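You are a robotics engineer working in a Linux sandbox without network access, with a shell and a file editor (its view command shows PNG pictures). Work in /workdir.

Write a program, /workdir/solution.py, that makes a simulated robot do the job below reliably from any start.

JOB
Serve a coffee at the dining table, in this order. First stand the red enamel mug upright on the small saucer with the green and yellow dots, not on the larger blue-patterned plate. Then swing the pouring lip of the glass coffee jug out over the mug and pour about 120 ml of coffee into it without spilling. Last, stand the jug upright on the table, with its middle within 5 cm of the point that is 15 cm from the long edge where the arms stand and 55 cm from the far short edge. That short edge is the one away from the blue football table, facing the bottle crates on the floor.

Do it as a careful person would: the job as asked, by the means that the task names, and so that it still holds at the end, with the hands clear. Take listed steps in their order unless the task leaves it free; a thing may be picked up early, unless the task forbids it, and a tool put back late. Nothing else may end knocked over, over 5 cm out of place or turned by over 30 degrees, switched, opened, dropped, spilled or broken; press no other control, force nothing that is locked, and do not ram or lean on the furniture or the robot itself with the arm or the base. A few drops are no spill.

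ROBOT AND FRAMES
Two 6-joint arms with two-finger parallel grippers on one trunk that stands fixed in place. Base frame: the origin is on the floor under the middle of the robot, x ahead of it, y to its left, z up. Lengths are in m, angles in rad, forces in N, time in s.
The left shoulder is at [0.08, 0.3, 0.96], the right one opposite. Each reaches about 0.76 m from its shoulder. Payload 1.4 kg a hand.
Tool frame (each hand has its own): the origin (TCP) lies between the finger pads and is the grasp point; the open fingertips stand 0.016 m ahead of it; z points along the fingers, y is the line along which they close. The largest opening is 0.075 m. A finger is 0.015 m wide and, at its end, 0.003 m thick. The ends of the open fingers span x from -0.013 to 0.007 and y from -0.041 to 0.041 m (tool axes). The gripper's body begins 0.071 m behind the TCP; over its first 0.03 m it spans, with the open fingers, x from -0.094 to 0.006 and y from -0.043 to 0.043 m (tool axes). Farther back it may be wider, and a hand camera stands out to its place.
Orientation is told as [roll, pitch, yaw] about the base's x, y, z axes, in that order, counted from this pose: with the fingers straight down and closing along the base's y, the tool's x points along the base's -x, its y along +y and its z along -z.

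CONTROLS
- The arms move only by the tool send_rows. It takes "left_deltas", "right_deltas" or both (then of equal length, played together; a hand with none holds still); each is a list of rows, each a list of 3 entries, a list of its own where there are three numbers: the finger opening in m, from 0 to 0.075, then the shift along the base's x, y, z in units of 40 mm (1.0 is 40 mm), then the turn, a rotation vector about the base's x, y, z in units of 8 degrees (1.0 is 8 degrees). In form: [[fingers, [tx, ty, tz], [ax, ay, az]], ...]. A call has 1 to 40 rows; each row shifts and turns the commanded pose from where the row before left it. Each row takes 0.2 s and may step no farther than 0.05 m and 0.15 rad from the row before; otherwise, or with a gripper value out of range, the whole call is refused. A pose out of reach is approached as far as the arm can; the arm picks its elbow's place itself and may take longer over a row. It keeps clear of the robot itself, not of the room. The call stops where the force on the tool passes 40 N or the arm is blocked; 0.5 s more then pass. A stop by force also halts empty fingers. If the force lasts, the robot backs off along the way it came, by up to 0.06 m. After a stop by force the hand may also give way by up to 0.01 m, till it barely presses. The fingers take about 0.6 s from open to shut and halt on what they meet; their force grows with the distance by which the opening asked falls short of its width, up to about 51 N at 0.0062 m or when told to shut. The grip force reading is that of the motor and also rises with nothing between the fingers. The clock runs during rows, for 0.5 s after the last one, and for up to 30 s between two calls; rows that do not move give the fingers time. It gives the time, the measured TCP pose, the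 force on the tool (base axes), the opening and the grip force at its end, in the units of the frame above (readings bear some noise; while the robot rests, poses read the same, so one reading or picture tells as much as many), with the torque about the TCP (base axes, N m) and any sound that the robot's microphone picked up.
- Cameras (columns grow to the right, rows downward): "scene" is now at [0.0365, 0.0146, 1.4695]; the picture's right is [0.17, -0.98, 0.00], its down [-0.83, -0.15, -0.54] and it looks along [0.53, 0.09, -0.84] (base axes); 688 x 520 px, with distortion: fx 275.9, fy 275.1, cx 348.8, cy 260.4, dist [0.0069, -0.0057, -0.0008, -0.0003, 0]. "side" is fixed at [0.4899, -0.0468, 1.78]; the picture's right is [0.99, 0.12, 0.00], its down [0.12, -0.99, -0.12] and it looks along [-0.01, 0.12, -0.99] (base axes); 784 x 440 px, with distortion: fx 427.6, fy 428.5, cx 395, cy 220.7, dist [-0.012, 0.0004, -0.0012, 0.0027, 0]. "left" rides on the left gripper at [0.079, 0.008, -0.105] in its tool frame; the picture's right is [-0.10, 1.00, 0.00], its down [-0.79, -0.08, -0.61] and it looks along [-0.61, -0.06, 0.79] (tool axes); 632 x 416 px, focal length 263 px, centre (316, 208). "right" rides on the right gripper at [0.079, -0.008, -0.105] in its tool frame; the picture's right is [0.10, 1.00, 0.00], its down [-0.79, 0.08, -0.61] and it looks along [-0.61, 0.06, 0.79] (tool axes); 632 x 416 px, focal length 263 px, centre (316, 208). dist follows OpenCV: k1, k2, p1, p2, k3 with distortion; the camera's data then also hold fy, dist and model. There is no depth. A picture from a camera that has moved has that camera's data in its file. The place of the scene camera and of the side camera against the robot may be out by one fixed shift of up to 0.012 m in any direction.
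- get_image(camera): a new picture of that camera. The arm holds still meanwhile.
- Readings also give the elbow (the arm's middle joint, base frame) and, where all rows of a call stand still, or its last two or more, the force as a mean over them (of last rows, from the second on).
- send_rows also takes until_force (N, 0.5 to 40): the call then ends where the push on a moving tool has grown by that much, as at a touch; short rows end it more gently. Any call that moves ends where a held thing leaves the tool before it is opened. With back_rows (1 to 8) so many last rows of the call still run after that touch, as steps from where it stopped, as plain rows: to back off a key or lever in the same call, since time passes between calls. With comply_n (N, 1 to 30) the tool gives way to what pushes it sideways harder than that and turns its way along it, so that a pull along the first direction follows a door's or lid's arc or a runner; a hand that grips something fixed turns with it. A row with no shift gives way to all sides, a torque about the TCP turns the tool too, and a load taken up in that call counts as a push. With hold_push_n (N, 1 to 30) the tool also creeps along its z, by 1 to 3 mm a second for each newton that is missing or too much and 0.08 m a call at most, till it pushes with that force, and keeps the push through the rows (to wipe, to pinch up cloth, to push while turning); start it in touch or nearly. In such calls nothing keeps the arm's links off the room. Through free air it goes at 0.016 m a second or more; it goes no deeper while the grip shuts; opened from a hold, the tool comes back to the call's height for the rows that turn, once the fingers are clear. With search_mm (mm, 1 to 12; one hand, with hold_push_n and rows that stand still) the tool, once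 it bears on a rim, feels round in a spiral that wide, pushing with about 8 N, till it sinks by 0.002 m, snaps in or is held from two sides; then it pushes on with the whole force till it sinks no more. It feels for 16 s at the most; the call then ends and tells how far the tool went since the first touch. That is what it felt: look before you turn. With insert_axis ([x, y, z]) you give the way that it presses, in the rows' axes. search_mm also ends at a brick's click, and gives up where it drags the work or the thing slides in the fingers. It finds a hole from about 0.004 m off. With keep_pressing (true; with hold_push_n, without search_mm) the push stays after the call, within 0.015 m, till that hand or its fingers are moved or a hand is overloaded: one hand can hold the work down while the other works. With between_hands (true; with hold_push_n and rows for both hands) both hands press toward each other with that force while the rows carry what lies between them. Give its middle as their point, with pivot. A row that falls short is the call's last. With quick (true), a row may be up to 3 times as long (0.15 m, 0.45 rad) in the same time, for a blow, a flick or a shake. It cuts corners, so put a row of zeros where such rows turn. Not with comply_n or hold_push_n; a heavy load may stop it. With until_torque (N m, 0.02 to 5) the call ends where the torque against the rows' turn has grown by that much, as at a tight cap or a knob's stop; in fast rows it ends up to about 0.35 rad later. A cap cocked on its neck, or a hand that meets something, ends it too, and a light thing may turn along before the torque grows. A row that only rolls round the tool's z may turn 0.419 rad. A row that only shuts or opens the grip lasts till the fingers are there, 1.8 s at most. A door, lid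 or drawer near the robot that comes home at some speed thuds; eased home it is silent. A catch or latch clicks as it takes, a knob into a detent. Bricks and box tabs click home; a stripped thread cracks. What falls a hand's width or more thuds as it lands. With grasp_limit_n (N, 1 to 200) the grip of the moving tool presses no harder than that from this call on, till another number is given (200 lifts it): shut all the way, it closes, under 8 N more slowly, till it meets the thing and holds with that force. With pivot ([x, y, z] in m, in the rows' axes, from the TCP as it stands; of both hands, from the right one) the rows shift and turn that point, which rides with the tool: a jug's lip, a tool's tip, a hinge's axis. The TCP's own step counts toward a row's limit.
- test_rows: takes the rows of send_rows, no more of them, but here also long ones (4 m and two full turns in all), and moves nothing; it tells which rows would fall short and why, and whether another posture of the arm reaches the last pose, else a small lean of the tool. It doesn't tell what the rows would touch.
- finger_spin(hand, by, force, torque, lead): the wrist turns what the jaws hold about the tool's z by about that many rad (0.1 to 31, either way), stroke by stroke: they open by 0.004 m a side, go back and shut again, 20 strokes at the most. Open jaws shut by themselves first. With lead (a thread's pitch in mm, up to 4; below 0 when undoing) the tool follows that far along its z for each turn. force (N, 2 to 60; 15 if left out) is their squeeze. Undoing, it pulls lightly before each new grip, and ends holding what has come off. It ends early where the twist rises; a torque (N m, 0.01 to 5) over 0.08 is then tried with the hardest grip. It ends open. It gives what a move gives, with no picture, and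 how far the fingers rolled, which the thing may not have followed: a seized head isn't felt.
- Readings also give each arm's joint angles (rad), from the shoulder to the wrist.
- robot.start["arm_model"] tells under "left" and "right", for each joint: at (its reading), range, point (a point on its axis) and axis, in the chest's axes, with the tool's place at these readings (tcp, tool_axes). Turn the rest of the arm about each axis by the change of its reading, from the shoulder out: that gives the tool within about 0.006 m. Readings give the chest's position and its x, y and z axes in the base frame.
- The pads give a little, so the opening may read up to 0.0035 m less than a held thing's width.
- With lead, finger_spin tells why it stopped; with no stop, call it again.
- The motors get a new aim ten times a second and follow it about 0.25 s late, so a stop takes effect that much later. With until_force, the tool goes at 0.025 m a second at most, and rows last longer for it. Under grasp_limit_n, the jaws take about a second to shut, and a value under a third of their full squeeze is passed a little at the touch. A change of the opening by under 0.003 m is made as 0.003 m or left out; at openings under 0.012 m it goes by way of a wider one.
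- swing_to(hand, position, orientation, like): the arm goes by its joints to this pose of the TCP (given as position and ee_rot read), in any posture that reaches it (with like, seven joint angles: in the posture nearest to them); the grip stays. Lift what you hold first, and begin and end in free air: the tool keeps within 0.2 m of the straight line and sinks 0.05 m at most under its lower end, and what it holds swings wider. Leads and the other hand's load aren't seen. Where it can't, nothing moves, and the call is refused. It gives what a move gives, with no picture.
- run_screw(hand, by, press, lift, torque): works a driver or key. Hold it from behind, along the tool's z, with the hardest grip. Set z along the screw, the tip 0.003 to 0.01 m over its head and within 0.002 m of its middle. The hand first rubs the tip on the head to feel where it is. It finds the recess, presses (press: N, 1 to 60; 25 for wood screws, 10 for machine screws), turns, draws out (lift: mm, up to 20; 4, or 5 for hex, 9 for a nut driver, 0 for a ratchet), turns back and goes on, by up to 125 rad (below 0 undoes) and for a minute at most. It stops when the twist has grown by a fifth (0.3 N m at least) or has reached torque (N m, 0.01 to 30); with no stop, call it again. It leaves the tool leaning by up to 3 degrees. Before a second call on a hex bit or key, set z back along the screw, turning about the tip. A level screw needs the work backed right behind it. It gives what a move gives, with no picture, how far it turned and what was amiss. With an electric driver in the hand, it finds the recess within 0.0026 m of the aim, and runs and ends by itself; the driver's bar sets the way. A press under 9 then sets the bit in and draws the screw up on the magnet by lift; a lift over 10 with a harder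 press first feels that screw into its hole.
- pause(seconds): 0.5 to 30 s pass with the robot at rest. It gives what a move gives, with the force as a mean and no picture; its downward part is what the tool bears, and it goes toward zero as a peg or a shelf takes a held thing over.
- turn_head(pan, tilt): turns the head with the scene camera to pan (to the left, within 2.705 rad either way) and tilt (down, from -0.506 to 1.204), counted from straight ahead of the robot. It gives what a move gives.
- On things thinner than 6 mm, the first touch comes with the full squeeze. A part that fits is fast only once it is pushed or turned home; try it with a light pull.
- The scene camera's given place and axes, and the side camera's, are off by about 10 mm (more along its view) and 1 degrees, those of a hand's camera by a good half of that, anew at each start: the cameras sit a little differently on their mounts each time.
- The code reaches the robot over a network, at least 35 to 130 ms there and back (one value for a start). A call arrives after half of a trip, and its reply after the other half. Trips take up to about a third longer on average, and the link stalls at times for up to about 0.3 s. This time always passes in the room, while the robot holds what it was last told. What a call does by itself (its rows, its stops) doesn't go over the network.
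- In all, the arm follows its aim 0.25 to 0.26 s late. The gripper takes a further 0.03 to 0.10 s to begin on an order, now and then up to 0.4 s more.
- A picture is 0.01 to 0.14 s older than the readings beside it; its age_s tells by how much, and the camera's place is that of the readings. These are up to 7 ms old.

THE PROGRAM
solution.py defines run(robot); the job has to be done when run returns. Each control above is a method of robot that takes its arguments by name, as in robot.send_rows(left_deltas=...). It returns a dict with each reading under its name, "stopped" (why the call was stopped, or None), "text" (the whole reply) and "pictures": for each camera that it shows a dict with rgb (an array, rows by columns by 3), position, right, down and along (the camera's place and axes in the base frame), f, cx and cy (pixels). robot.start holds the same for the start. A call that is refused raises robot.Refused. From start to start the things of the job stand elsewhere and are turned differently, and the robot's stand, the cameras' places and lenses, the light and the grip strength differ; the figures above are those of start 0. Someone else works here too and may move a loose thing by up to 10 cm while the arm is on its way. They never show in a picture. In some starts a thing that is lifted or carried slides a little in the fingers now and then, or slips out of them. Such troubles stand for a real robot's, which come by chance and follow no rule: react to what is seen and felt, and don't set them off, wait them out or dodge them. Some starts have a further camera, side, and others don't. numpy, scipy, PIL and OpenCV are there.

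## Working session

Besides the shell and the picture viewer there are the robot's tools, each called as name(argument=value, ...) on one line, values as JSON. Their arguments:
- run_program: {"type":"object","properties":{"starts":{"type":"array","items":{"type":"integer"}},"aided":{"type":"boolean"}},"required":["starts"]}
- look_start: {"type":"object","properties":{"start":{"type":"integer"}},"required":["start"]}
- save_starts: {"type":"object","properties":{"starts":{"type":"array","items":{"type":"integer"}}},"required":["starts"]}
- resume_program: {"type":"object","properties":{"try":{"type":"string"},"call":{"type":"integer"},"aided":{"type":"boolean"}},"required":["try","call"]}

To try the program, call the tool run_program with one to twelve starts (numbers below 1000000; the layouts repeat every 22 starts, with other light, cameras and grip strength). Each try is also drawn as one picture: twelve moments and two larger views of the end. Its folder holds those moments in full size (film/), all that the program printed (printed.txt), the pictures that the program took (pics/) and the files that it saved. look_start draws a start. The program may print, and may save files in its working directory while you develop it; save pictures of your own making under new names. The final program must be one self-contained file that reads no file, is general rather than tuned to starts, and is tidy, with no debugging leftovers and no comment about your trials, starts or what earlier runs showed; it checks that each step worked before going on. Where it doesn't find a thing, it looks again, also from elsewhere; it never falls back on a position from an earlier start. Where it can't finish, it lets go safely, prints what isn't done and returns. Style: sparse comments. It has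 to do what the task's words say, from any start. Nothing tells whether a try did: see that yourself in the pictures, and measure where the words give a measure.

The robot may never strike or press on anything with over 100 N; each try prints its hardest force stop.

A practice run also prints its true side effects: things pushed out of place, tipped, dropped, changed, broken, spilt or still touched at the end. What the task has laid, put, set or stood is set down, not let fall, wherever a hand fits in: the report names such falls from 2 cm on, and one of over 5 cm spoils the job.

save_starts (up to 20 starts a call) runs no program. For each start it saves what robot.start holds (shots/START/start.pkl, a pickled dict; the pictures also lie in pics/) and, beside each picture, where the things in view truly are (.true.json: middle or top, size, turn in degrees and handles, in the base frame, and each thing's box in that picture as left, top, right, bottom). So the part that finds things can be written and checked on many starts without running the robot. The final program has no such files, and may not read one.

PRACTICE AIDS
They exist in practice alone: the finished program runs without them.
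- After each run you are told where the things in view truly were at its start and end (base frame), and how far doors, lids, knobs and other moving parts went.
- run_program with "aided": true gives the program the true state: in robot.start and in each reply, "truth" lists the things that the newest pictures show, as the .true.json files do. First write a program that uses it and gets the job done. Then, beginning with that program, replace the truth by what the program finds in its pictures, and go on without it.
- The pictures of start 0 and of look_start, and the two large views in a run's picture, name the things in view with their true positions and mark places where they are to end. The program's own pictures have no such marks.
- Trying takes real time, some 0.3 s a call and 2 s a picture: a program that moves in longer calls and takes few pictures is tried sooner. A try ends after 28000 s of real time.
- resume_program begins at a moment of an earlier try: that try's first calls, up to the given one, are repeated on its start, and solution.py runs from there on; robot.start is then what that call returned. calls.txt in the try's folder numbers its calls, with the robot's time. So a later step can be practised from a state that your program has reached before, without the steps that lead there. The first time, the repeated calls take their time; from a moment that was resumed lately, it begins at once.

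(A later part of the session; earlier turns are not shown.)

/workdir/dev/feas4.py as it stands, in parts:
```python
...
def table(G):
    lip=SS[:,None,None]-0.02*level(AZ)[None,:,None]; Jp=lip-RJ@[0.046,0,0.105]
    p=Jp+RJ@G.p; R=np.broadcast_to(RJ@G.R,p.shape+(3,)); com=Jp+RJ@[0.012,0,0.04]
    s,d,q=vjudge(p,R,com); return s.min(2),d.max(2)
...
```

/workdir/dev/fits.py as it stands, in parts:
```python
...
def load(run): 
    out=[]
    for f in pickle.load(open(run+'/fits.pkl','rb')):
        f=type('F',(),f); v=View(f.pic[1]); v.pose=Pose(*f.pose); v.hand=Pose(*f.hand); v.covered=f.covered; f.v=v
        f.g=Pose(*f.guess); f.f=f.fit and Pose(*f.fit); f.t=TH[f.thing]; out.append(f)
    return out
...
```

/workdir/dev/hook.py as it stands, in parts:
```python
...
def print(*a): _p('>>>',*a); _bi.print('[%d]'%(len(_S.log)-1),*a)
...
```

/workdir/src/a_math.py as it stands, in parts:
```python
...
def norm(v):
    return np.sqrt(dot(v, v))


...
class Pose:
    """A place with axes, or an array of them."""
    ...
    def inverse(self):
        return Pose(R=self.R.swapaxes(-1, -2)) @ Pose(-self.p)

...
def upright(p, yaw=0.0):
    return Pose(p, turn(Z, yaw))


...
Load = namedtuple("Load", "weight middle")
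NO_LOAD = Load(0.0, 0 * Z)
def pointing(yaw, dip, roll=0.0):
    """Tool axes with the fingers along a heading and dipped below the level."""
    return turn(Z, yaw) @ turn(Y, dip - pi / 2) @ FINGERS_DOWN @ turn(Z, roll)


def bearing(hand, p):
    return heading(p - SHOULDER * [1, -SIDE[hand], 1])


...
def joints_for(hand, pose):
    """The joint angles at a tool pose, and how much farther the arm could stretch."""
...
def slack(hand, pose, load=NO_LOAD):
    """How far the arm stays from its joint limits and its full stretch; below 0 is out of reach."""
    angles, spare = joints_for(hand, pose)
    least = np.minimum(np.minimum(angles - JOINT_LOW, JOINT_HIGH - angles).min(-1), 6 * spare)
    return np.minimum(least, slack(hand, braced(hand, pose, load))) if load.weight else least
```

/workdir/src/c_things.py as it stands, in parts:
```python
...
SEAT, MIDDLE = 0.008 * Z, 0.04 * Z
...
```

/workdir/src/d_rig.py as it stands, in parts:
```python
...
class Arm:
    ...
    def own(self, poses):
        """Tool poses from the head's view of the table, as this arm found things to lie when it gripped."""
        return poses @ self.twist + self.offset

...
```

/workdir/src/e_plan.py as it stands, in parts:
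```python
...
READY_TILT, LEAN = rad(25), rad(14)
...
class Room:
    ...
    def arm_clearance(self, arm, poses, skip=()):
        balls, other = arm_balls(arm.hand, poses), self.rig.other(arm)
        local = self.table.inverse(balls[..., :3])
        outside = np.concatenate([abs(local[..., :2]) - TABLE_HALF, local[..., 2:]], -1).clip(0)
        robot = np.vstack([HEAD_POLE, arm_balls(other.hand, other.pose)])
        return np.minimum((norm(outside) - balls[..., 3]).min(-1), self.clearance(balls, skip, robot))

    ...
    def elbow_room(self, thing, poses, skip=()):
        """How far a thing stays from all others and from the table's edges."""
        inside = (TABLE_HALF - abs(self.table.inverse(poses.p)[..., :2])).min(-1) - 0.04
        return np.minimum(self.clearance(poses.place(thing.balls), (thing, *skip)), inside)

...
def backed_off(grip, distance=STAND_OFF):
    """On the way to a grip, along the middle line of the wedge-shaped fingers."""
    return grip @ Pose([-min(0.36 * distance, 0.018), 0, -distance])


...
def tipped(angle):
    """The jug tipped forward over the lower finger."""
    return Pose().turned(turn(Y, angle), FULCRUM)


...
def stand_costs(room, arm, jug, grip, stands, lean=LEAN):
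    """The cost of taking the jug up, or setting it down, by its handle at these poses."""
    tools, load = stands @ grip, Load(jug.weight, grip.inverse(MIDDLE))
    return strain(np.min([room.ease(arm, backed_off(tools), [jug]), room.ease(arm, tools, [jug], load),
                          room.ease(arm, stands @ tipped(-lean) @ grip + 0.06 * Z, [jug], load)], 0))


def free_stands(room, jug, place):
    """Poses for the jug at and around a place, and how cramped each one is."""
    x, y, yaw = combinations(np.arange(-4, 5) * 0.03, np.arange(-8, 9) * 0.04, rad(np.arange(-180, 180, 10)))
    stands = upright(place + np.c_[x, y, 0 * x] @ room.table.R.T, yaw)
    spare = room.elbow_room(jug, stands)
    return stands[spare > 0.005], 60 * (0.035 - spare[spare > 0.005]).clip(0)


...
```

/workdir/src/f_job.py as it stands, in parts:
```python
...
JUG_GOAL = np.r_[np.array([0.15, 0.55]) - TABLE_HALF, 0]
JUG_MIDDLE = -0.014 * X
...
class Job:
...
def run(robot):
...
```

```bash
cd /workdir && ls runs | tail -12; cat dev/hook.py; cat runs/053_start23/printed.txt; tail -60 runs/053_start23/trace.txt
```

```text
050_start20
050_start21
051_start13
052_start13
053_start20
053_start22
053_start23
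053_start24
053_start25
053_start26
053_start27
053_start28

import pickle as _pk, time as _time, traceback as _tb, sys as _sys, builtins as _bi
np.set_printoptions(precision=3,suppress=True,linewidth=200)
class Spy:
    def __init__(s,robot):
        s._r=robot; s.start=robot.start; s.Refused=robot.Refused; s.log=[('start',dict(robot.start))]; s.T={}; s.t=0; s._note(robot.start)
    def _note(s,r):
        s.t=r.get('time',s.t)
        for t in r.get('truth',[]) or []: s.T[t['name']]=t
    def __getattr__(s,n):
        f=getattr(s._r,n)
        def g(**k):
            r=f(**k); d=dict(r); d['args']=k; s.log.append(('pic' if n=='get_image' else n,d)); s._note(r)
            odd=[(key[:5],str(r[key])[:110]) for key in r if ('reach' in key or 'sound' in key or key=='stopped') and r[key]]
            if odd: _p('!!',odd)
            return r
        return g
_S=None; _L=[]; _POUR=[]
def _p(*a): _L.append(' '.join(map(str,('[%d %.0fs]'%(len(_S.log)-1,_S.t),*a))))
def print(*a): _p('>>>',*a); _bi.print('[%d]'%(len(_S.log)-1),*a)
def _D(x): return int(round(np.degrees(x)))
def _PS(p): return '(%.3f %.3f %.3f y%d t%d)'%(*p.p,_D(p.yaw),_D(p.tilt))
def _mm(v): return np.round(np.asarray(v)*1000).astype(int)
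def _wrap(cls,name,after=None,before=None):
    f=getattr(cls,name) if cls else globals()[name]
    def g(*a,**k):
        if before: before(*a,**k)
        r=f(*a,**k)
        if after: after(r,*a,**k)
        return r
    setattr(cls,name,g) if cls else globals().__setitem__(name,g)
_Q=[0]; _SEEN={}; _J=[None]
_wrap(None,'fit_near',lambda r,*a,**k:_Q.__setitem__(0,r.quality))
_wrap(None,'fit_mount',lambda r,h,p:_p('mount',h,'q%.2f'%r.quality))
_wrap(None,'find_table',lambda r,v:_p('table',_PS(r.pose),'q%.2f'%r.quality))
_wrap(Job,'survey',lambda r,j:(_J.__setitem__(0,j),_p('survey',*[t.name+_PS(t.pose) for t in j.things],'goal',j.table(JUG_GOAL)[:2],'depth %.1f'%(1e3*j.depths[-1]))))
def _true(n):
    t=_S.T[n]
    if n=='coffee jug': return Pose(t['centre'],turn(Z,rad(t['yaw']+90))@turn(Y,rad(t['tilt'])))@Pose([0.0275,0,-0.0525])
    return upright([*t['centre'][:2],t['foot_top_z'][0]],rad(t['yaw']))@Pose([-0.0185*(n=='enamel mug'),0,0])
_see=see
def see(v,t,o,g,w):
    try: r=_see(v,t,o,g,w)
    except Trouble: _p('  see FAIL',t.name,'q%.2f'%_Q[0]); raise
    _SEEN[t.name]=r
    if t.name=='jug' and o is jug_body:
        x='true %s tilt %s'%(_mm(_true('coffee jug')(JUG_LIP)-_true('enamel mug')(MUG_TOP*Z)),_S.T['coffee jug']['tilt']) if 'coffee jug' in _S.T else ''
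        _p('  lip q%.2f'%_Q[0],_mm(lowest_of_rim(r)-_SEEN['mug'].p-MUG_TOP*Z),'tilt %.1f'%np.degrees(r.tilt),'guess %.1f'%np.degrees(g.tilt),x)
    else: _p('  see',t.name,'q%.2f'%_Q[0],_mm(r.p-g.p),'y%d'%_D(wrap(r.yaw-g.yaw)),'t%.1f'%np.degrees(r.tilt),*([_mm(_SEEN['mug'].p-r(SEAT))] if t.name=='saucer' else []))
    return r
_wrap(Job,'take',lambda r,j,a,t,g,*x:_p('took',t.name,a.hand,'w',a.width,'off',_mm(r.p-g.p),np.round(np.degrees(turn_vector(r.R@g.R.T))),'offset',_mm(a.offset)))
_wrap(Job,'shift',None,lambda j,t,s,*x:_p('shift',t.name,s.arm.hand,'cost %.1f'%s.cost,'dip',_D(np.arcsin(-s.grip.up[2])),'head',_D(heading((t.pose@s.grip).up)),'->',_PS(s.route[-1]),s.whole))
_wrap(Job,'carry',lambda r,j,a,*x,**k:_p('carried',a.hand,'w',a.width,'err',_mm(a.pose.p-a.aim.p),np.round(np.degrees(step(a.aim,a.pose)[1])),'gap',_mm(norm(a.pose.p-a.command.p)),'F',j.rig.state[a.hand+'_contact_force']))
_wrap(Job,'in_hand',lambda r,j,a,h:_p('in hand q%.2f w'%_Q[0],a.width,_mm(r.p-h.p),np.round(np.degrees(turn_vector(r.R@h.R.T)))))
_wrap(None,'plan_pour',lambda r,*a:_p('plan',r.arm.hand,'cost %.1f'%r.cost,'az',_D(r.azimuth),'dip',_D(np.arcsin(-r.grip.up[2]))))
_wrap(None,'coffee_in_mug',lambda r,*a:_p('  ml %.1f'%r))
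def _dose(j,a,h,az,rest,amount):
    _POUR.append(round(j.poured))
    _p('dose',np.round(amount),'had %.1f'%j.poured,'onset %.1f'%np.degrees(j.onset),'rest %.1f'%np.degrees(rest),'felt %.1f'%np.degrees((a.pose@h.inverse).tilt),'seen %.1f'%np.degrees(_SEEN['jug'].tilt),'true',_S.T.get('coffee jug',{}).get('tilt'),'w',a.width,'gap',_mm(norm(a.pose.p-a.command.p)))
_wrap(Job,'dose',None,_dose)
_run=run
def run(robot):
    global _S
    _S=Spy(robot); t0=_time.process_time()
    try: _run(_S)
    except Exception: _tb.print_exc(file=_sys.stdout)
    finally:
        _pk.dump(_S.log,open('log.pkl','wb')); print('END cpu %.0f'%(_time.process_time()-t0),'ml',_POUR,_J[0] and round(_J[0].poured)); open('trace.txt','w').write('\n'.join(_L)+'\n')
[19] the mug is not where it was expected
[104] no hand can move the jug by its rim
[105] no hand can move the jug by its rim
[106] no hand can move the jug by its rim
[107] no hand can move the jug by its rim
[108] no hand can move the jug by its rim
[109] no hand can move the jug by its rim
[110] no hand can move the jug by its rim
[110] Not done: the jug is not in its place
[110] END cpu 33 ml [0, 72] 118
[49 76s] plan right cost 5.1 az 60 dip 0
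[49 76s] shift jug right cost 6.7 dip 41 head 14 -> (0.657 -0.063 0.760 y120 t0) True
[51 83s]   see jug q0.64 [-4 11 10] y0 t4.0
[53 85s]   see jug q0.71 [-2  1  1] y-1 t4.3
[55 86s]   see jug q0.60 [-1  1  0] y-1 t4.4
[59 90s]   see jug q0.53 [-1 -1 -1] y1 t4.2
[61 93s]   see jug q0.38 [-6  2  0] y-2 t4.2
[61 93s] took jug right w 0.0094 off [-3 -7  0] [-0.  0.  1.] offset [-13  14  10]
[64 102s] carried right w 0.0364 err [ 1  2 -7] [-0.  0. -0.] gap 7 F [5.6, 2.8, -1.0]
[66 107s] survey mug(0.567 0.071 0.768 y21 t0) saucer(0.560 0.077 0.760 y21 t0) jug(0.665 -0.048 0.760 y117 t0) goal [ 0.644 -0.228] depth 48.7
[66 107s] plan right cost 5.2 az 60 dip 0
[68 115s]   see jug q0.52 [-7 16  8] y-1 t4.4
[71 119s]   see jug q0.54 [-1  0  3] y-1 t4.6
[74 122s]   see jug q0.51 [ 2 -1 -1] y-1 t6.7
[77 125s]   see jug q0.47 [-2 -4  2] y1 t5.9
[79 127s]   see jug q0.45 [ 0  5 -2] y1 t4.4
[79 127s] took jug right w 0.0153 off [1 3 1] [-2. -0. -1.] offset [-9 16 10]
[80 134s] carried right w 0.0149 err [ 1 -1  8] [ 0. -0.  0.] gap 48 F [-3.1, -4.1, -4.9]
[83 141s] in hand q0.42 w 0.0149 [ 2 -1  0] [ 2. -1.  2.]
[84 141s]   see mug q0.74 [-15  -2   2] y-1 t2.0
[84 141s]   ml 0.0
[84 141s]   see saucer q0.66 [-2 12 12] y0 t2.9 [  2 -13 -12]
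[84 141s]   lip q0.60 [ 16   1 102] tilt 29.6 guess 29.6 
[86 144s]   see mug q0.73 [0 0 0] y0 t2.1
[86 144s]   ml 0.0
[86 144s]   lip q0.59 [-2 -2 86] tilt 38.7 guess 39.5 
[88 146s]   see mug q0.74 [0 0 0] y0 t2.1
[88 146s]   ml 0.0
[88 146s]   lip q0.61 [-4 -5 82] tilt 40.0 guess 39.3 
[88 146s] dose 75 had 0.0 onset 52.1 rest 40.0 felt 40.0 seen 40.0 true None w 0.0149 gap 52
[90 150s]   see mug q0.72 [0 0 0] y0 t1.9
[90 150s]   ml 72.0
[90 150s]   lip q0.59 [-8  0 86] tilt 40.9 guess 40.2 
[92 152s]   see mug q0.73 [ 0  0 -1] y0 t2.0
[92 152s]   ml 71.2
[92 152s]   lip q0.63 [ -6 -11  76] tilt 46.1 guess 45.7 
[94 154s]   see mug q0.73 [0 0 0] y0 t2.0
[94 154s]   ml 72.0
[94 154s]   lip q0.62 [ -5 -10  70] tilt 46.8 guess 46.4 
[94 154s] dose 49.0 had 72.0 onset 58.3 rest 46.3 felt 45.3 seen 46.8 true None w 0.0149 gap 38
[96 158s]   see mug q0.73 [0 1 1] y0 t2.0
[96 158s]   ml 118.0
[97 158s] in hand q0.40 w 0.0149 [ 5 -2 -1] [1. 1. 1.]
[102 178s] carried right w 0.0356 err [ 1 -2 -8] [-0.  1.  0.] gap 8 F [3.4, 1.7, -2.9]
[104 184s] survey mug(0.568 0.071 0.768 y21 t0) saucer(0.560 0.077 0.760 y21 t0) jug(0.742 -0.175 0.760 y24 t0) goal [ 0.644 -0.228] depth 37.3
[104 184s] >>> no hand can move the jug by its rim
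[105 184s] survey mug(0.568 0.071 0.768 y21 t0) saucer(0.560 0.077 0.760 y21 t0) jug(0.742 -0.175 0.760 y24 t0) goal [ 0.644 -0.228] depth 37.3
[105 184s] >>> no hand can move the jug by its rim
[106 184s] survey mug(0.568 0.071 0.768 y21 t0) saucer(0.560 0.077 0.760 y21 t0) jug(0.742 -0.175 0.760 y24 t0) goal [ 0.644 -0.228] depth 37.4
[106 184s] >>> no hand can move the jug by its rim
[107 184s] survey mug(0.568 0.071 0.768 y21 t0) saucer(0.560 0.077 0.760 y21 t0) jug(0.742 -0.175 0.760 y24 t0) goal [ 0.644 -0.228] depth 37.4
[107 184s] >>> no hand can move the jug by its rim
[108 184s] survey mug(0.568 0.071 0.768 y21 t0) saucer(0.560 0.077 0.760 y21 t0) jug(0.742 -0.175 0.760 y24 t0) goal [ 0.644 -0.228] depth 37.4
[108 184s] >>> no hand can move the jug by its rim
[109 184s] survey mug(0.568 0.071 0.768 y21 t0) saucer(0.560 0.077 0.760 y21 t0) jug(0.742 -0.175 0.760 y24 t0) goal [ 0.644 -0.228] depth 37.4
[109 184s] >>> no hand can move the jug by its rim
[110 184s] survey mug(0.568 0.071 0.768 y21 t0) saucer(0.560 0.077 0.760 y21 t0) jug(0.742 -0.175 0.760 y24 t0) goal [ 0.644 -0.228] depth 37.4
[110 184s] >>> no hand can move the jug by its rim
[110 184s] >>> Not done: the jug is not in its place
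[110 184s] >>> END cpu 33 ml [0, 72] 118
```

```bash
cd /workdir && cat dev/rp.sh; cat dev/t_job.py; ls dev; cat dev/show.py; head -50 runs/053_start23/trace.txt
```

```text
cd /workdir; printf '%s %s\n%s\n' "$1" "$2" "$4" > dev/replay.txt; ./mk dev/hook.py dev/replay.py $3
exec(open('dev/t_plan.py').read().split("if __name__")[0]); exec(open('src/f_job.py').read())
LAY=json.load(open('dev/layouts.json'))
def D(x): return int(round(np.degrees(x)))
def PS(p): return '(%.2f %.2f %d)'%(*p.p[:2],D(p.yaw))
for r in sorted(glob.glob('runs/006_*'))+['runs/005_start0']:
    if len(sys.argv)>1 and r.split('start')[1] not in sys.argv[1:]: continue
    rig,room,things,v=setup(r); job=Job(Fake(rig.state)); job.rig=rig; job.room=room; job.table=room.table; job.things=job.mug,job.saucer,job.jug=things; job.strokes=0
    print('==',r[14:],'mug',PS(job.mug.pose),'sau',PS(job.saucer.pose),'jug',PS(job.jug.pose))
    def shift(thing,s,onto=False):
        print('  shift',thing.name,s.arm.hand,'cost %.1f'%s.cost,'dip',D(np.arcsin(-s.grip.up[2])),'head',D(heading((thing.pose@s.grip).up)),'->',PS(s.route[-1]),s.whole,'%.1fs'%(time.time()-t0)); thing.pose=s.route[-1]
    job.shift=shift
    class Done(Exception): pass
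    def take(arm,thing,grip,*a): return grip
    def carry(arm,thing,held,route,land):
        print('  carry',arm.hand,'from',PS(route[0]),'%.2f'%(route[0].p[2]-.76),'to',PS(route[-1]),'slack %.2f'%min(slack(arm.hand,p@held) for p in route),'%.1fs'%(time.time()-t0)); job.landed=route[-1]; arm.load=NO_LOAD if land else Load(8.2,held.inverse(MIDDLE))
    def pour(plan,held,ready):
        rim=job.mug.pose(MUG_TOP*Z); w,c=watch_pour(room,plan.arm,job.jug,rim,plan.grip,plan.azimuth); cam=w(rig.other(plan.arm).mount.p)-rim
        print('  pour',plan.arm.hand,'cost %.1f'%plan.cost,'az',D(plan.azimuth),'dip',D(np.arcsin(-plan.grip.up[2])),'watch %.1f'%c,'at',D(heading(cam)),'el',D(np.arcsin(cam[2]/norm(cam))),'d %.2f'%norm(cam)); job.served=True; plan.arm.aim=ready@held
    job.take=take; job.carry=carry; job.pour=pour; job.in_hand=lambda a,h:h; job.travel=lambda *a:0; Arm.width=0.015; job.let_go=lambda a:0
    for a in rig.arms: a.gripped=1; a.move=lambda *x,**k:0
    try:
      for w in (job.place_mug,job.serve,job.place_jug):
        for _ in range(7):
            t0=time.time()
            job.landed=None; done=w()
            if job.landed: job.jug.pose=job.landed
            if done: break
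    except Trouble as e: print('  TROUBLE',e)
base.py
collect.py
data.py
e1.py
e10.py
e11.py
e12.py
e13.py
e14.py
e15.py
e16.py
e17.py
e2.py
e3.py
e4.py
e5.py
e6.py
e7.py
e8.py
e9.py
feas.py
feas2.py
feas3.py
feas4.py
feas5.py
feas6.py
feas7.py
fing.py
firstdose.py
fits.py
hook.py
kinx.py
layouts.json
levels.pkl
lib.py
logt.py
mont.py
mounts.pkl
mounts1.txt
mounts2.pkl
pourlib.py
replay.py
replay.txt
res.py
rp.sh
shape.py
show.py
spots.py
spy.py
sub.py
t_fill.py
t_flow.py
t_job.py
t_level.py
t_mask.py
t_meet.py
t_ml.py
t_ml2.py
t_mount.py
t_on.py
t_plan.py
t_reach.py
t_scene.py
t_tab.py
t_tilt.py
try13.sh
wv.py
zoom.py
import sys,pickle; import numpy as np
from PIL import Image, ImageDraw
out=[]
for a in sys.argv[1:]:
    if a.startswith('runs'): L=pickle.load(open(a+'/log.pkl','rb')); name=a[5:]
    else:
        cam,P=list(L[int(a)][1]['pictures'].items())[0]
        im=Image.fromarray(np.uint8(P['rgb'])); out.append((im.rotate(180) if cam in('left','right') else im,name+' '+a))
cols=1 if len(out)==1 else 2 if len(out) in(2,4) else 3 if len(out)<10 else 4
w=int(min(695,1500/cols)); h=max(int(im.height*w/im.width) for im,_ in out)
M=Image.new('RGB',(w*cols,h*((len(out)+cols-1)//cols)))
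for i,(im,t) in enumerate(out):
    im=im.resize((w,int(im.height*w/im.width)),Image.BICUBIC); ImageDraw.Draw(im).text((3,3),t,fill=(255,255,0)); M.paste(im,(w*(i%cols),h*(i//cols)))
M.save('v/a.png')
[5 4s] mount left q0.89
[10 9s] mount right q0.90
[12 10s] table (0.914 -0.057 0.760 y0 t0) q0.41
[13 10s] survey mug(0.538 0.248 0.760 y63 t0) saucer(0.561 0.077 0.760 y0 t0) jug(0.567 -0.103 0.760 y93 t0) goal [ 0.644 -0.228] depth 50.1
[13 10s] shift mug left cost 0.3 dip 50 head -25 -> (0.561 0.077 0.768 y3 t0) True
[15 17s]   see mug q0.73 [-15   5  -2] y-2 t1.6
[19 21s]   see FAIL mug q0.14
[19 21s] >>> the mug is not where it was expected
[22 27s] survey mug(0.624 0.236 0.760 y69 t0) saucer(0.561 0.077 0.760 y0 t0) jug(0.567 -0.103 0.760 y93 t0) goal [ 0.644 -0.228] depth 49.9
[22 27s] shift mug left cost 0.4 dip 50 head 57 -> (0.561 0.077 0.768 y24 t0) True
[24 34s]   see mug q0.71 [-10   6  -1] y3 t1.0
[28 38s]   see mug q0.68 [1 3 0] y0 t0.9
[32 42s]   see mug q0.60 [0 1 0] y-2 t0.9
[34 43s]   see mug q0.46 [0 0 0] y0 t0.9
[36 45s]   see mug q0.57 [-3 -1  0] y0 t0.5
[36 45s] took mug left w 0.0068 off [ 3 -3  0] [-1.  1. -0.] offset [-13   9   0]
[37 50s] carried left w 0.0068 err [ 0  3 -4] [0. 1. 1.] gap 17 F [2.8, -1.5, -1.2]
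[39 56s]   see mug q0.64 [ 6  7 -2] y0 t5.4
[39 56s]   see saucer q0.55 [1 6 8] y0 t5.7 [-7 13 31]
[42 60s]   see mug q0.62 [ 1 -1  1] y0 t3.9
[42 60s]   see saucer q0.59 [0 0 0] y0 t5.7 [ 2 -2 12]
[49 76s] survey mug(0.567 0.071 0.768 y21 t0) saucer(0.561 0.077 0.760 y21 t0) jug(0.567 -0.103 0.760 y93 t0) goal [ 0.644 -0.228] depth 50.1
[49 76s] plan right cost 5.1 az 60 dip 0
[49 76s] shift jug right cost 6.7 dip 41 head 14 -> (0.657 -0.063 0.760 y120 t0) True
[51 83s]   see jug q0.64 [-4 11 10] y0 t4.0
[53 85s]   see jug q0.71 [-2  1  1] y-1 t4.3
[55 86s]   see jug q0.60 [-1  1  0] y-1 t4.4
[59 90s]   see jug q0.53 [-1 -1 -1] y1 t4.2
[61 93s]   see jug q0.38 [-6  2  0] y-2 t4.2
[61 93s] took jug right w 0.0094 off [-3 -7  0] [-0.  0.  1.] offset [-13  14  10]
[64 102s] carried right w 0.0364 err [ 1  2 -7] [-0.  0. -0.] gap 7 F [5.6, 2.8, -1.0]
[66 107s] survey mug(0.567 0.071 0.768 y21 t0) saucer(0.560 0.077 0.760 y21 t0) jug(0.665 -0.048 0.760 y117 t0) goal [ 0.644 -0.228] depth 48.7
[66 107s] plan right cost 5.2 az 60 dip 0
[68 115s]   see jug q0.52 [-7 16  8] y-1 t4.4
[71 119s]   see jug q0.54 [-1  0  3] y-1 t4.6
[74 122s]   see jug q0.51 [ 2 -1 -1] y-1 t6.7
[77 125s]   see jug q0.47 [-2 -4  2] y1 t5.9
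[79 127s]   see jug q0.45 [ 0  5 -2] y1 t4.4
[79 127s] took jug right w 0.0153 off [1 3 1] [-2. -0. -1.] offset [-9 16 10]
[80 134s] carried right w 0.0149 err [ 1 -1  8] [ 0. -0.  0.] gap 48 F [-3.1, -4.1, -4.9]
[83 141s] in hand q0.42 w 0.0149 [ 2 -1  0] [ 2. -1.  2.]
[84 141s]   see mug q0.74 [-15  -2   2] y-1 t2.0
[84 141s]   ml 0.0
[84 141s]   see saucer q0.66 [-2 12 12] y0 t2.9 [  2 -13 -12]
[84 141s]   lip q0.60 [ 16   1 102] tilt 29.6 guess 29.6 
[86 144s]   see mug q0.73 [0 0 0] y0 t2.1
[86 144s]   ml 0.0
[86 144s]   lip q0.59 [-2 -2 86] tilt 38.7 guess 39.5 
[88 146s]   see mug q0.74 [0 0 0] y0 t2.1
[88 146s]   ml 0.0
```

```bash
cd /workdir && python dev/show.py runs/053_start23 4 66 104; ls runs/053_start23
```

```text
calls.txt
film
film.png
log.pkl
pics
printed.txt
solution.py
trace.txtTraceback (most recent call last):
  File "/workdir/dev/show.py", line 7, in <module>
    cam,P=list(L[int(a)][1]['pictures'].items())[0]
          ~~~~~~~~~~~~~~~~~~~~~~~~~~~~~~~~~~~~~~^^^
IndexError: list index out of range
```

```bash
cd /workdir && python dev/show.py runs/053_start23 13 66 104; cat dev/t_plan.py dev/replay.py dev/lib.py | head -120
```

```text
exec(open('dev/lib.py').read()); exec(open('src/d_rig.py').read()+open('src/e_plan.py').read())
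class Fake:
    def __init__(s,st): s.start=st
def setup(r):
    P=pics(r,'scene'); c,p,st,_=P[0]; rig=Rig(Fake(st)); s=r.split('start')[1]
    for a in rig.arms: a.calibrate([pickle.load(open(f'shots/{s}/start.pkl','rb'))['pictures'][a.hand]])
    v=sview(p,st); table=find_table(v).pose; things=the_things()
    for th in things:
        C=candidates(v,table,th); g=best_of([fit_near(v,th.body,c.pose,FROM_ABOVE) for c in C if c.quality>.7*C[0].quality])
        h=with_handle(v,th,g.pose); th.pose=upright([*h.p[:2],TABLE_Z],h.yaw)
    return rig,Room(rig,table,v,things,None),things,v
if __name__=='__main__' and len(sys.argv)>1 and sys.argv[1]=='map':
  ims=[]
  for r in sorted(glob.glob('runs/006_*')):
    rig,room,things,v=setup(r)
    cells=room.corner+0.005*np.moveaxis(np.indices((210,330,1)),0,-1)[:,:,0]
    flat=v.colours(v.project(room.table(cells))).astype('u1')[::-1,::-1,::-1]
    h=(room.distances==0).sum(2)[::-1,::-1]; hm=cv2.resize(cv2.applyColorMap((h*15).astype('u1'),cv2.COLORMAP_JET),(330,210),interpolation=0)
    ims.append(np.hstack([flat,hm]))
  cv2.imwrite('v/a.png',np.vstack([np.hstack(ims[i:i+2]) for i in range(0,12,2)]))

class Replay:
    def __init__(s,robot,run,n):
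        s._r=robot; s._log=_pk.load(open('/workdir/'+run+'/log.pkl','rb')); s._n=n; s._i=0; s.start=s._log[0][1]; s.Refused=robot.Refused
    def __getattr__(s,name):
        def g(**k):
            s._i+=1
            if s._i>s._n: return getattr(s._r,name)(**k)
            kind,d=s._log[s._i]
            assert kind==('pic' if name=='get_image' else name),(s._i,kind,name)
            if name=='send_rows':
                for key in k:
                    a,b=[np.array([[r[0],*r[1],*r[2]] for r in x[key]]) for x in (k,d['args'])]
                    if a.shape!=b.shape or abs(a-b).max()>0.02: _bi.print('replay differs at',s._i)
            return {x:y for x,y in d.items() if x!='args'}
        return g
_ARGS=open('/workdir/dev/replay.txt').read().split('\n')
_run2=run
def run(robot):
    r,n=_ARGS[0].split(); _run2(Replay(robot,r,int(n)))
import sys,time,pickle,json,glob; sys.path.insert(0,'dev')
exec(open('src/a_math.py').read()+open('src/b_view.py').read()+open('src/c_things.py').read())
np.set_printoptions(precision=4,suppress=True,linewidth=200)
_s=open('dev/shape.py').read(); exec(_s[_s.index('def mug(m)'):_s.index('def bundle')])
JM=[0.0502,0.0863,0.1013,0.0072,0.0945,0.1019,0.025,0.0457,0.003,0.0559,0.0511,0.1011,0.0071]
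MM=[0.0022,0.0397,0.0368,0.0376,0.002,0.0783,0.0394]
def mount_of(s,h): return fit_mount(h,[pickle.load(open(f'shots/{s}/start.pkl','rb'))['pictures'][h]]).pose
def truepose(t):
    if t['name']=='coffee jug': return upright([*t['centre'][:2],t['foot_top_z'][0]],rad(t['yaw']+90))@Pose([0.0275,0,0])
    return upright([*t['centre'][:2],t['foot_top_z'][0]],rad(t['yaw']))@Pose([-0.0185*(t['name']=='enamel mug'),0,0])
def pics(run,cam=None):
    st={};T={};out=[]
    for n,d in pickle.load(open(run+'/log.pkl','rb')):
        for t in d.get('truth') or []: T[t['name']]=t
        if n=='pic':
            c=d['args']['camera'] if 'args' in d else list(d['pictures'])[0]
            if cam in (None,c): out.append((c,d['pictures'][c],dict(st),dict(T)))
        else: st.update(d)
    return out
def hview(h,p,st,mount):
    v=View(p); v.hand=v.pose@camera_mount(h).inverse; v.pose=v.hand@mount
    for b in hand_solids(st[h+'_width']): v.cover(v.hand(b))
    return v
def overlay(v,items,k=2):
    im=cv2.resize(np.ascontiguousarray(v.rgb.clip(0,255).astype('u1')[:,:,::-1]),None,fx=k,fy=k,interpolation=cv2.INTER_CUBIC)
    for px,col in items:
        for q in px: cv2.circle(im,tuple(np.rint(((np.clip(q,-999,2000)+.5)*k-.5)*16).astype(int)),20,col,-1,cv2.LINE_AA,4)
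    return np.ascontiguousarray(im[::-1,::-1])

def spose(st,h): return Pose(st[h+'_position'],Rotation.from_euler("xyz",st[h+"_ee_rot"]).as_matrix()@FINGERS_DOWN)
def sview(p,st):
    v=View(p)
    for h in SIDE: v.cover_balls(arm_balls(h,spose(st,h))+[0,0,0,0.02])
    return v

def the_things(): return Mug(),Saucer(),Jug()
def calls(run):
    st={};out=[]
    for n,d in pickle.load(open(run+'/log.pkl','rb')):
        if n!='pic': st={k:v for k,v in st.items() if 'reach' not in k}; st.update(d)
        out.append((n,dict(st),d))
    return out
```

View /workdir/v/a.png

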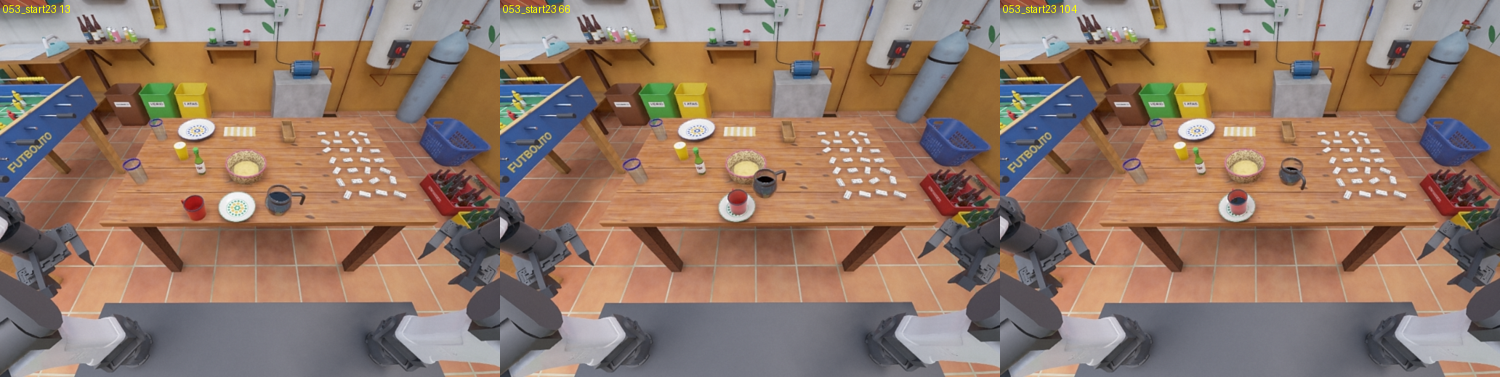

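```bash
cd /workdir && cat > dev/off.py <<'EOF'
# offline replay: job_at(run, n) runs the current sources on the log and stops before call n+1
import sys,pickle,glob,time,builtins
exec(''.join(open(f).read() for f in sorted(glob.glob('src/[a-f]_*.py'))))
np.set_printoptions(precision=3,suppress=True,linewidth=200)
class Stop(BaseException): pass
class Log:
    class Refused(Exception): pass
    def __init__(s,run,n): s._log=pickle.load(open(run+'/log.pkl','rb')); s._n=n; s._i=0; s.start=s._log[0][1]
    def __getattr__(s,name):
        def g(**k):
            s._i+=1
            if s._i>s._n or s._i>=len(s._log): raise Stop
            kind,d=s._log[s._i]
            assert kind==('pic' if name=='get_image' else name),(s._i,kind,name)
            return {x:y for x,y in d.items() if x!='args'}
        return g
JOBS=[]
_init=Job.__init__
def _i2(s,r): _init(s,r); JOBS.append(s)
Job.__init__=_i2
def job_at(r,n):
    try: run(Log(r,n))
    except Stop: pass
    return JOBS[-1]
def D(x): return np.round(np.degrees(x)).astype(int)
def PS(p): return '(%.3f %.3f %.3f y%d)'%(*p.p,D(p.yaw))
EOF
cat > /tmp/t1.py <<'EOF'
exec(open('dev/off.py').read())
A=[]
_pj=Job.put_jug
def pj(s,*a): A[:]=a; return _pj(s,*a)
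Job.put_jug=pj
j=job_at('runs/053_start23',97)
arm,held,over=A; room=j.room; jug=j.jug
goal=j.table(JUG_GOAL); print(goal, PS(over))
for yaw in range(-30,150,10):
    s=upright(goal,rad(yaw))@Pose(-JUG_MIDDLE)
    tools=s@held; load=Load(jug.weight,held.inverse(MIDDLE))
    print(yaw,'%.1f'%stand_costs(room,arm,jug,held,s),'room %.3f'%room.elbow_room(jug,s),[('%.2f %.3f'%(slack(arm.hand,arm.own(t),l),room.arm_clearance(arm,t,[jug]))) for t,l in ((backed_off(tools),NO_LOAD),(tools,load),(s@tipped(-LEAN)@held+0.06*Z,load))], joints_for(arm.hand,tools))
EOF
python /tmp/t1.py
```

```text
the mug is not where it was expected
[ 0.644 -0.228  0.76 ] (0.541 0.026 0.911 y60)
-30 122.0 room 0.122 ['-1.47 0.018', '-1.40 0.032', '-1.63 0.083'] (array([0.404, 1.74 , 0.24 , 2.813, 2.661, 1.633]), np.float64(-0.1789426702399627))
-20 122.0 room 0.123 ['-1.35 0.006', '-1.43 0.032', '-1.71 0.074'] (array([0.419, 1.752, 0.24 , 2.839, 2.82 , 1.673]), np.float64(-0.1503464553849717))
-10 122.0 room 0.124 ['-1.39 -0.003', '-1.53 0.032', '-1.90 0.058'] (array([0.427, 1.775, 0.24 , 2.939, 2.984, 1.799]), np.float64(-0.12065371731165597))
0 122.0 room 0.124 ['-1.52 0.011', '-2.26 -0.024', '-2.41 0.018'] (array([ 0.425,  1.802,  0.477, -1.723,  3.098, -2.596]), np.float64(0.003606087225349719))
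10 122.0 room 0.124 ['-2.43 0.009', '-0.01 0.032', '-0.37 0.044'] (array([ 0.413,  1.311,  1.367, -1.285,  2.928, -1.755]), np.float64(0.0798082865426672))
20 101.6 room 0.123 ['-0.06 0.028', '0.06 0.032', '-0.16 0.072'] (array([ 0.389,  1.22 ,  1.567, -1.31 ,  2.731, -1.667]), np.float64(0.10941320021628137))
30 82.5 room 0.122 ['-0.03 0.028', '0.01 0.032', '-0.11 0.087'] (array([ 0.351,  1.162,  1.716, -1.372,  2.52 , -1.633]), np.float64(0.13427631449457245))
40 85.6 room 0.121 ['-0.11 0.029', '-0.05 0.032', '-0.12 0.088'] (array([ 0.301,  1.123,  1.829, -1.431,  2.296, -1.614]), np.float64(0.15442556369235289))
50 122.0 room 0.109 ['-0.21 0.031', '-0.11 0.032', '-0.14 0.088'] (array([ 0.239,  1.099,  1.906, -1.476,  2.059, -1.601]), np.float64(0.1688990264284741))
60 122.0 room 0.098 ['-0.29 0.033', '-0.15 0.032', '-0.16 0.088'] (array([ 0.168,  1.087,  1.947, -1.501,  1.814, -1.59 ]), np.float64(0.17679370966011948))
70 122.0 room 0.090 ['-0.34 0.033', '-0.17 0.032', '-0.17 0.084'] (array([ 0.094,  1.085,  1.951, -1.503,  1.565, -1.581]), np.float64(0.17755977304861736))
80 122.0 room 0.085 ['-0.34 0.031', '-0.15 0.032', '-0.15 0.061'] (array([ 0.022,  1.095,  1.918, -1.48 ,  1.319, -1.571]), np.float64(0.1711491371937069))
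90 122.0 room 0.085 ['-0.30 0.029', '-0.11 0.020', '-0.12 0.046'] (array([-0.042,  1.116,  1.848, -1.436,  1.08 , -1.561]), np.float64(0.15803431171270854))
100 122.0 room 0.088 ['-0.22 0.028', '-0.04 0.014', '-0.08 0.042'] (array([-0.096,  1.15 ,  1.744, -1.373,  0.853, -1.548]), np.float64(0.13910243070179384))
110 90.6 room 0.087 ['-0.13 0.028', '0.03 0.025', '-0.03 0.051'] (array([-0.136,  1.201,  1.604, -1.297,  0.639, -1.53 ]), np.float64(0.11546608275929726))
120 71.5 room 0.089 ['-0.07 0.020', '0.11 0.025', '-0.01 0.052'] (array([-0.162,  1.272,  1.427, -1.216,  0.438, -1.501]), np.float64(0.08821257644764269))
130 110.1 room 0.095 ['-0.18 0.012', '0.16 0.009', '-0.04 0.048'] (array([-0.177,  1.375,  1.196, -1.152,  0.25 , -1.434]), np.float64(0.05778717621143975))
140 122.0 room 0.099 ['-1.96 -0.010', '0.03 -0.007', '-0.19 0.013'] (array([-0.18 ,  1.639,  0.706, -1.27 ,  0.079, -1.087]), np.float64(0.01395351960055069))
```

```bash
cd /workdir && cat >> /tmp/t1.py <<'EOF'
stands,costs=free_stands(room,jug,goal)
st=stands@Pose(-JUG_MIDDLE)
c=costs+stand_costs(room,arm,jug,held,st)
key=np.round(stands.p[:,:2]-goal[:2],2)
print('y:',np.arange(-8,9)*4)
for x in np.arange(-4,5)*0.03:
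    row=[]
    for y in np.arange(-8,9)*0.04:
        m=norm(key-[x,y])<0.011
        row.append('%3d/%-4d'%(c[m].min(),D(st.yaw[m][c[m].argmin()])) if m.any() else '   .    ')
    print('%5.2f'%(goal[0]+x),*row)
for x in np.arange(0.6,0.8,0.02):
    p=np.array([x,-0.2,0.848]); print('%.2f'%x,[ '%.2f'%slack('right',Pose(p,pointing(bearing('right',p),rad(d))),Load(8.2,0*Z)) for d in (26,34,42,50,58)])
EOF
python /tmp/t1.py | tail -21
```

```text
y: [-32 -28 -24 -20 -16 -12  -8  -4   0   4   8  12  16  20  24  28  32]
 0.52    .        .        .        .        .        .        .        .        .        .        .        .        .        .        .        .        .    
 0.55 123/-110 123/-110 123/-120 123/-150 123/-170 122/-180 122/-180 122/-180 122/-180 122/-180 122/-180 122/-180 123/-180    .        .        .        .    
 0.58    .        .        .        .        .     122/-180 122/-180 122/-180 122/-180 122/-180 122/-180 111/130   84/140     .        .        .        .    
 0.61    .        .        .        .        .     123/-180 122/-180 122/-180 113/120  106/120   83/130   71/130    9/140     .        .        .        .    
 0.64    .        .        .        .        .      78/110   92/30    77/120   71/120   68/130    8/130    4/130    0/140     .        .        .        .    
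 0.67    .        .        .        .        .      63/20    62/20     6/120    3/120    1/130    0/130    0/130    0/130    0/130     .        .        .    
 0.70    .        .        .        .        .        .       1/20     0/20     0/20     0/30     0/40     0/50     0/120    1/120     .        .        .    
 0.73    .        .        .        .        .        .       0/20     0/20     0/30     0/40     0/40     0/50     1/110     .        .        .        .    
 0.76    .        .        .        .        .       1/30     0/30     0/40     0/40     0/50     0/50     1/60      .        .        .        .        .    
0.60 ['0.82', '0.90', '0.73', '0.54', '0.35']
0.62 ['0.87', '0.78', '0.61', '0.43', '0.24']
0.64 ['0.81', '0.67', '0.50', '0.32', '0.13']
0.66 ['0.70', '0.55', '0.39', '0.21', '0.02']
0.68 ['0.58', '0.44', '0.27', '0.10', '-0.09']
0.70 ['0.47', '0.33', '0.16', '-0.00', '-0.20']
0.72 ['0.35', '0.21', '0.05', '-0.12', '-0.32']
0.74 ['0.24', '0.10', '-0.05', '-0.24', '-0.43']
0.76 ['0.13', '0.00', '-0.17', '-0.35', '-0.55']
0.78 ['0.02', '-0.12', '-0.28', '-0.47', '-0.67']
0.80 ['-0.09', '-0.23', '-0.40', '-0.59', '-0.78']
```

```bash
cd /workdir && cat dev/sub.py; grep -h "moved\|shifted\|expected" runs/0[345]*/printed.txt | sed 's/\[[0-9]*\] //' | sort | uniq -c; python - <<'EOF'
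import json
L=json.load(open('dev/layouts.json')); print(str(L)[:1500])
EOF
```

```text
def sub(p,*pairs):
    p='/workdir/'+p; s=open(p).read()
    for a,b in pairs:
        assert s.count(a)==1,(p,a,s.count(a)); s=s.replace(a,b)
    open(p,'w').write(s)
def cut(p,a,b,new):
    p='/workdir/'+p; s=open(p).read(); i=s.index(a); j=s.index(b,i+1) if b else len(s)
    open(p,'w').write(s[:i]+new+s[j:])
      1     raise Trouble(f"the {thing.name} has shifted")
      1 <run_path>.Trouble: the jug has shifted
      2 the jug is not where it was expected
      1 the mug has been moved
      3 the mug is not where it was expected
{'0': {'enamel mug': {'name': 'enamel mug', 'centre': [0.479, 0.267, 0.799], 'size': [0.115, 0.078, 0.078], 'yaw': -42.0, 'tilt': 0, 'foot_top_z': [0.76, 0.838], 'box': [257, 148, 359, 269]}, 'painted saucer': {'name': 'painted saucer', 'centre': [0.509, 0.034, 0.772], 'size': [0.16, 0.152, 0.024], 'yaw': -30.0, 'tilt': 0, 'foot_top_z': [0.76, 0.784], 'box': [29, 180, 181, 280]}, 'coffee jug': {'name': 'coffee jug', 'centre': [0.663, -0.167, 0.812], 'size': [0.118, 0.173, 0.105], 'yaw': -56.0, 'tilt': 0, 'foot_top_z': [0.76, 0.865], 'box': [0, 289, 114, 385]}, 'dining table': {'name': 'dining table', 'top': [0.813, 0.177, 0.76], 'size': [0.76, 1.36], 'yaw': 45.0}}, '1': {'enamel mug': {'name': 'enamel mug', 'centre': [0.534, 0.272, 0.799], 'size': [0.115, 0.078, 0.078], 'yaw': 64.0, 'tilt': 0, 'foot_top_z': [0.76, 0.838], 'box': [246, 203, 350, 305]}, 'painted saucer': {'name': 'painted saucer', 'centre': [0.551, 0.085, 0.772], 'size': [0.16, 0.152, 0.024], 'yaw': -96.0, 'tilt': 0, 'foot_top_z': [0.76, 0.784], 'box': [89, 219, 191, 293]}, 'coffee jug': {'name': 'coffee jug', 'centre': [0.558, -0.121, 0.812], 'size': [0.118, 0.173, 0.105], 'yaw': -1.0,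 'tilt': 0, 'foot_top_z': [0.76, 0.865], 'box': [0, 244, 92, 363]}, 'dining table': {'name': 'dining table', 'top': [0.9, -0.05, 0.76], 'size': [0.76, 1.36], 'yaw': 0.0}}, '2': {'enamel mug': {'name': 'enamel mug', 'centre': [0.516, 0.253, 0.799], 'size': [0.115, 0.078, 0.078], 'yaw': -177.0, 'tilt': 0, 'foot_top_z': [0.76, 0.838
```

```bash
cd /workdir && for s in 24 25 28 26; do echo == $s; grep -n "lip q\|dose\|in hand\|depth\| ml " runs/053_start$s/trace.txt | cut -d: -f2- | grep -v "ml 0.0" | sed 's/survey.*depth/depth/' | cut -c1-130; done
```

```text
== 24
[13 10s] depth 42.2
[18 23s] depth 42.2
[41 73s] depth 42.2
[60 103s] depth 42.3
[89 151s] depth 42.2
[108 183s] depth 42.7
[125 216s] in hand q0.48 w 0.0141 [ 2 -1  0] [ 1. -0.  2.]
[126 216s]   lip q0.46 [ -7 -48 123] tilt 19.1 guess 18.2 
[128 221s]   lip q0.49 [-5 18 88] tilt 48.7 guess 46.0 
[130 223s]   lip q0.64 [-5  5 75] tilt 49.0 guess 49.8 
[132 225s]   lip q0.58 [-5 -3 67] tilt 49.3 guess 48.6 
[132 225s] dose 75 had 0.0 onset 58.7 rest 46.6 felt 45.7 seen 49.3 true None w 0.0141 gap 33
[134 230s]   ml 138.1
[135 230s] in hand q0.37 w 0.0141 [ 4 -4  0] [ 0.  0. -2.]
[142 258s] depth 27.9
[142 258s] >>> END cpu 30 ml [0] 138
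== 25
[13 11s] depth 42.8
[42 66s] depth 43.0
[60 98s] depth 42.1
[76 133s] in hand q0.46 w 0.0146 [1 0 0] [0. 0. 0.]
[77 133s]   lip q0.60 [ -7 -27 108] tilt 28.7 guess 23.5 
[79 137s]   lip q0.39 [ -8 -17  71] tilt 46.8 guess 46.0 
[81 138s]   lip q0.48 [-4 -8 67] tilt 47.3 guess 46.8 
[81 138s] dose 75 had 0.0 onset 58.2 rest 46.1 felt 40.9 seen 47.3 true None w 0.0146 gap 34
[83 143s]   ml 32.6
[83 143s]   lip q0.43 [-4 -4 57] tilt 51.5 guess 48.1 
[85 145s]   ml 31.0
[85 145s]   lip q0.61 [-6 -1 66] tilt 56.4 guess 56.6 
[87 147s]   ml 31.0
[87 147s]   lip q0.59 [-3 -3 68] tilt 56.2 guess 56.1 
[89 148s]   ml 31.8
[89 148s]   lip q0.60 [ -5 -11  57] tilt 56.1 guess 56.4 
[89 148s] dose 75 had 31.8 onset 64.4 rest 52.4 felt 46.8 seen 56.1 true None w 0.0146 gap 28
[91 153s]   ml 92.1
[91 153s]   lip q0.62 [-3 -9 51] tilt 56.8 guess 57.3 
[93 155s]   ml 92.9
[93 155s]   lip q0.54 [-2 -5 65] tilt 61.8 guess 61.3 
[95 157s]   ml 92.1
[95 157s]   lip q0.49 [-3 -1 61] tilt 60.5 guess 61.7 
[97 158s]   ml 92.1
[97 158s]   lip q0.52 [-7 -8 48] tilt 60.9 guess 60.7 
[97 158s] dose 29.0 had 92.1 onset 70.6 rest 58.6 felt 52.5 seen 60.9 true None w 0.0146 gap 24
[99 162s]   ml 113.8
[100 162s] in hand q0.38 w 0.0146 [ 1 -1  0] [-0.  0. -1.]
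[107 191s] depth 28.3
[107 191s] >>> END cpu 19 ml [0, 32, 92] 114
== 28
[13 11s] depth 43.1
[42 62s] depth 43.2
[63 102s] depth 42.4
[81 138s] in hand q0.42 w 0.0146 [-5  3  1] [-2. -3. -0.]
[82 138s]   lip q0.58 [  6  -4 123] tilt 28.5 guess 24.4 
[84 142s]   lip q0.45 [  2 -13  73] tilt 43.7 guess 45.2 
[86 144s]   lip q0.51 [-3 -7 68] tilt 43.5 guess 45.0 
[86 144s] dose 75 had 0.0 onset 58.0 rest 46.5 felt 42.4 seen 43.5 true None w 0.0146 gap 38
[88 149s]   ml 51.1
[88 149s]   lip q0.56 [-3 -3 60] tilt 44.2 guess 44.3 
[90 151s]   ml 48.6
[90 151s]   lip q0.52 [-4 -8 63] tilt 48.6 guess 49.1 
[90 151s] dose 72.0 had 48.6 onset 64.2 rest 52.2 felt 48.1 seen 48.6 true None w 0.0146 gap 40
[92 156s]   ml 99.6
[92 156s]   lip q0.54 [-2 -7 63] tilt 49.3 guess 49.3 
[94 158s]   ml 102.1
[94 158s]   lip q0.52 [ -1 -12  63] tilt 55.1 guess 53.4 
[96 160s]   ml 104.6
[96 160s]   lip q0.50 [ -3 -12  52] tilt 55.5 guess 55.9 
[96 160s] dose 16.0 had 104.6 onset 70.2 rest 58.2 felt 53.7 seen 55.5 true None w 0.0146 gap 29
[98 164s]   ml 116.4
[99 164s] in hand q0.38 w 0.0146 [1 0 0] [-0. -0. -0.]
[106 193s] depth 29.9
[106 193s] >>> END cpu 19 ml [0, 49, 105] 116
== 26
[13 10s] depth 43.8
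[44 63s] depth 43.8
[63 91s] depth 43.5
[82 127s] depth 44.4
[101 165s] in hand q0.43 w 0.0144 [0 1 1] [-2.  0. -1.]
[102 165s]   lip q0.58 [-16   6 132] tilt 24.0 guess 21.7 
[104 170s]   lip q0.43 [ 0  8 82] tilt 43.8 guess 44.6 
[106 171s]   lip q0.53 [ 1  8 78] tilt 43.4 guess 44.2 
[108 173s]   lip q0.52 [-3 10 65] tilt 44.5 guess 44.3 
[108 173s] dose 75 had 0.0 onset 57.4 rest 45.9 felt 43.7 seen 44.5 true None w 0.0144 gap 36
[110 178s]   ml 106.3
[110 178s]   lip q0.60 [-2  4 62] tilt 44.9 guess 44.9 
[112 180s]   ml 106.3
[112 180s]   lip q0.63 [-7 11 57] tilt 49.0 guess 50.0 
[112 180s] dose 15.0 had 106.3 onset 63.6 rest 51.6 felt 49.1 seen 49.0 true None w 0.0144 gap 41
[114 183s]   ml 119.7
[115 183s] in hand q0.37 w 0.0144 [1 1 0] [ 1. -1.  0.]
[122 214s] depth 31.9
[122 214s] >>> END cpu 22 ml [0, 106] 120
```

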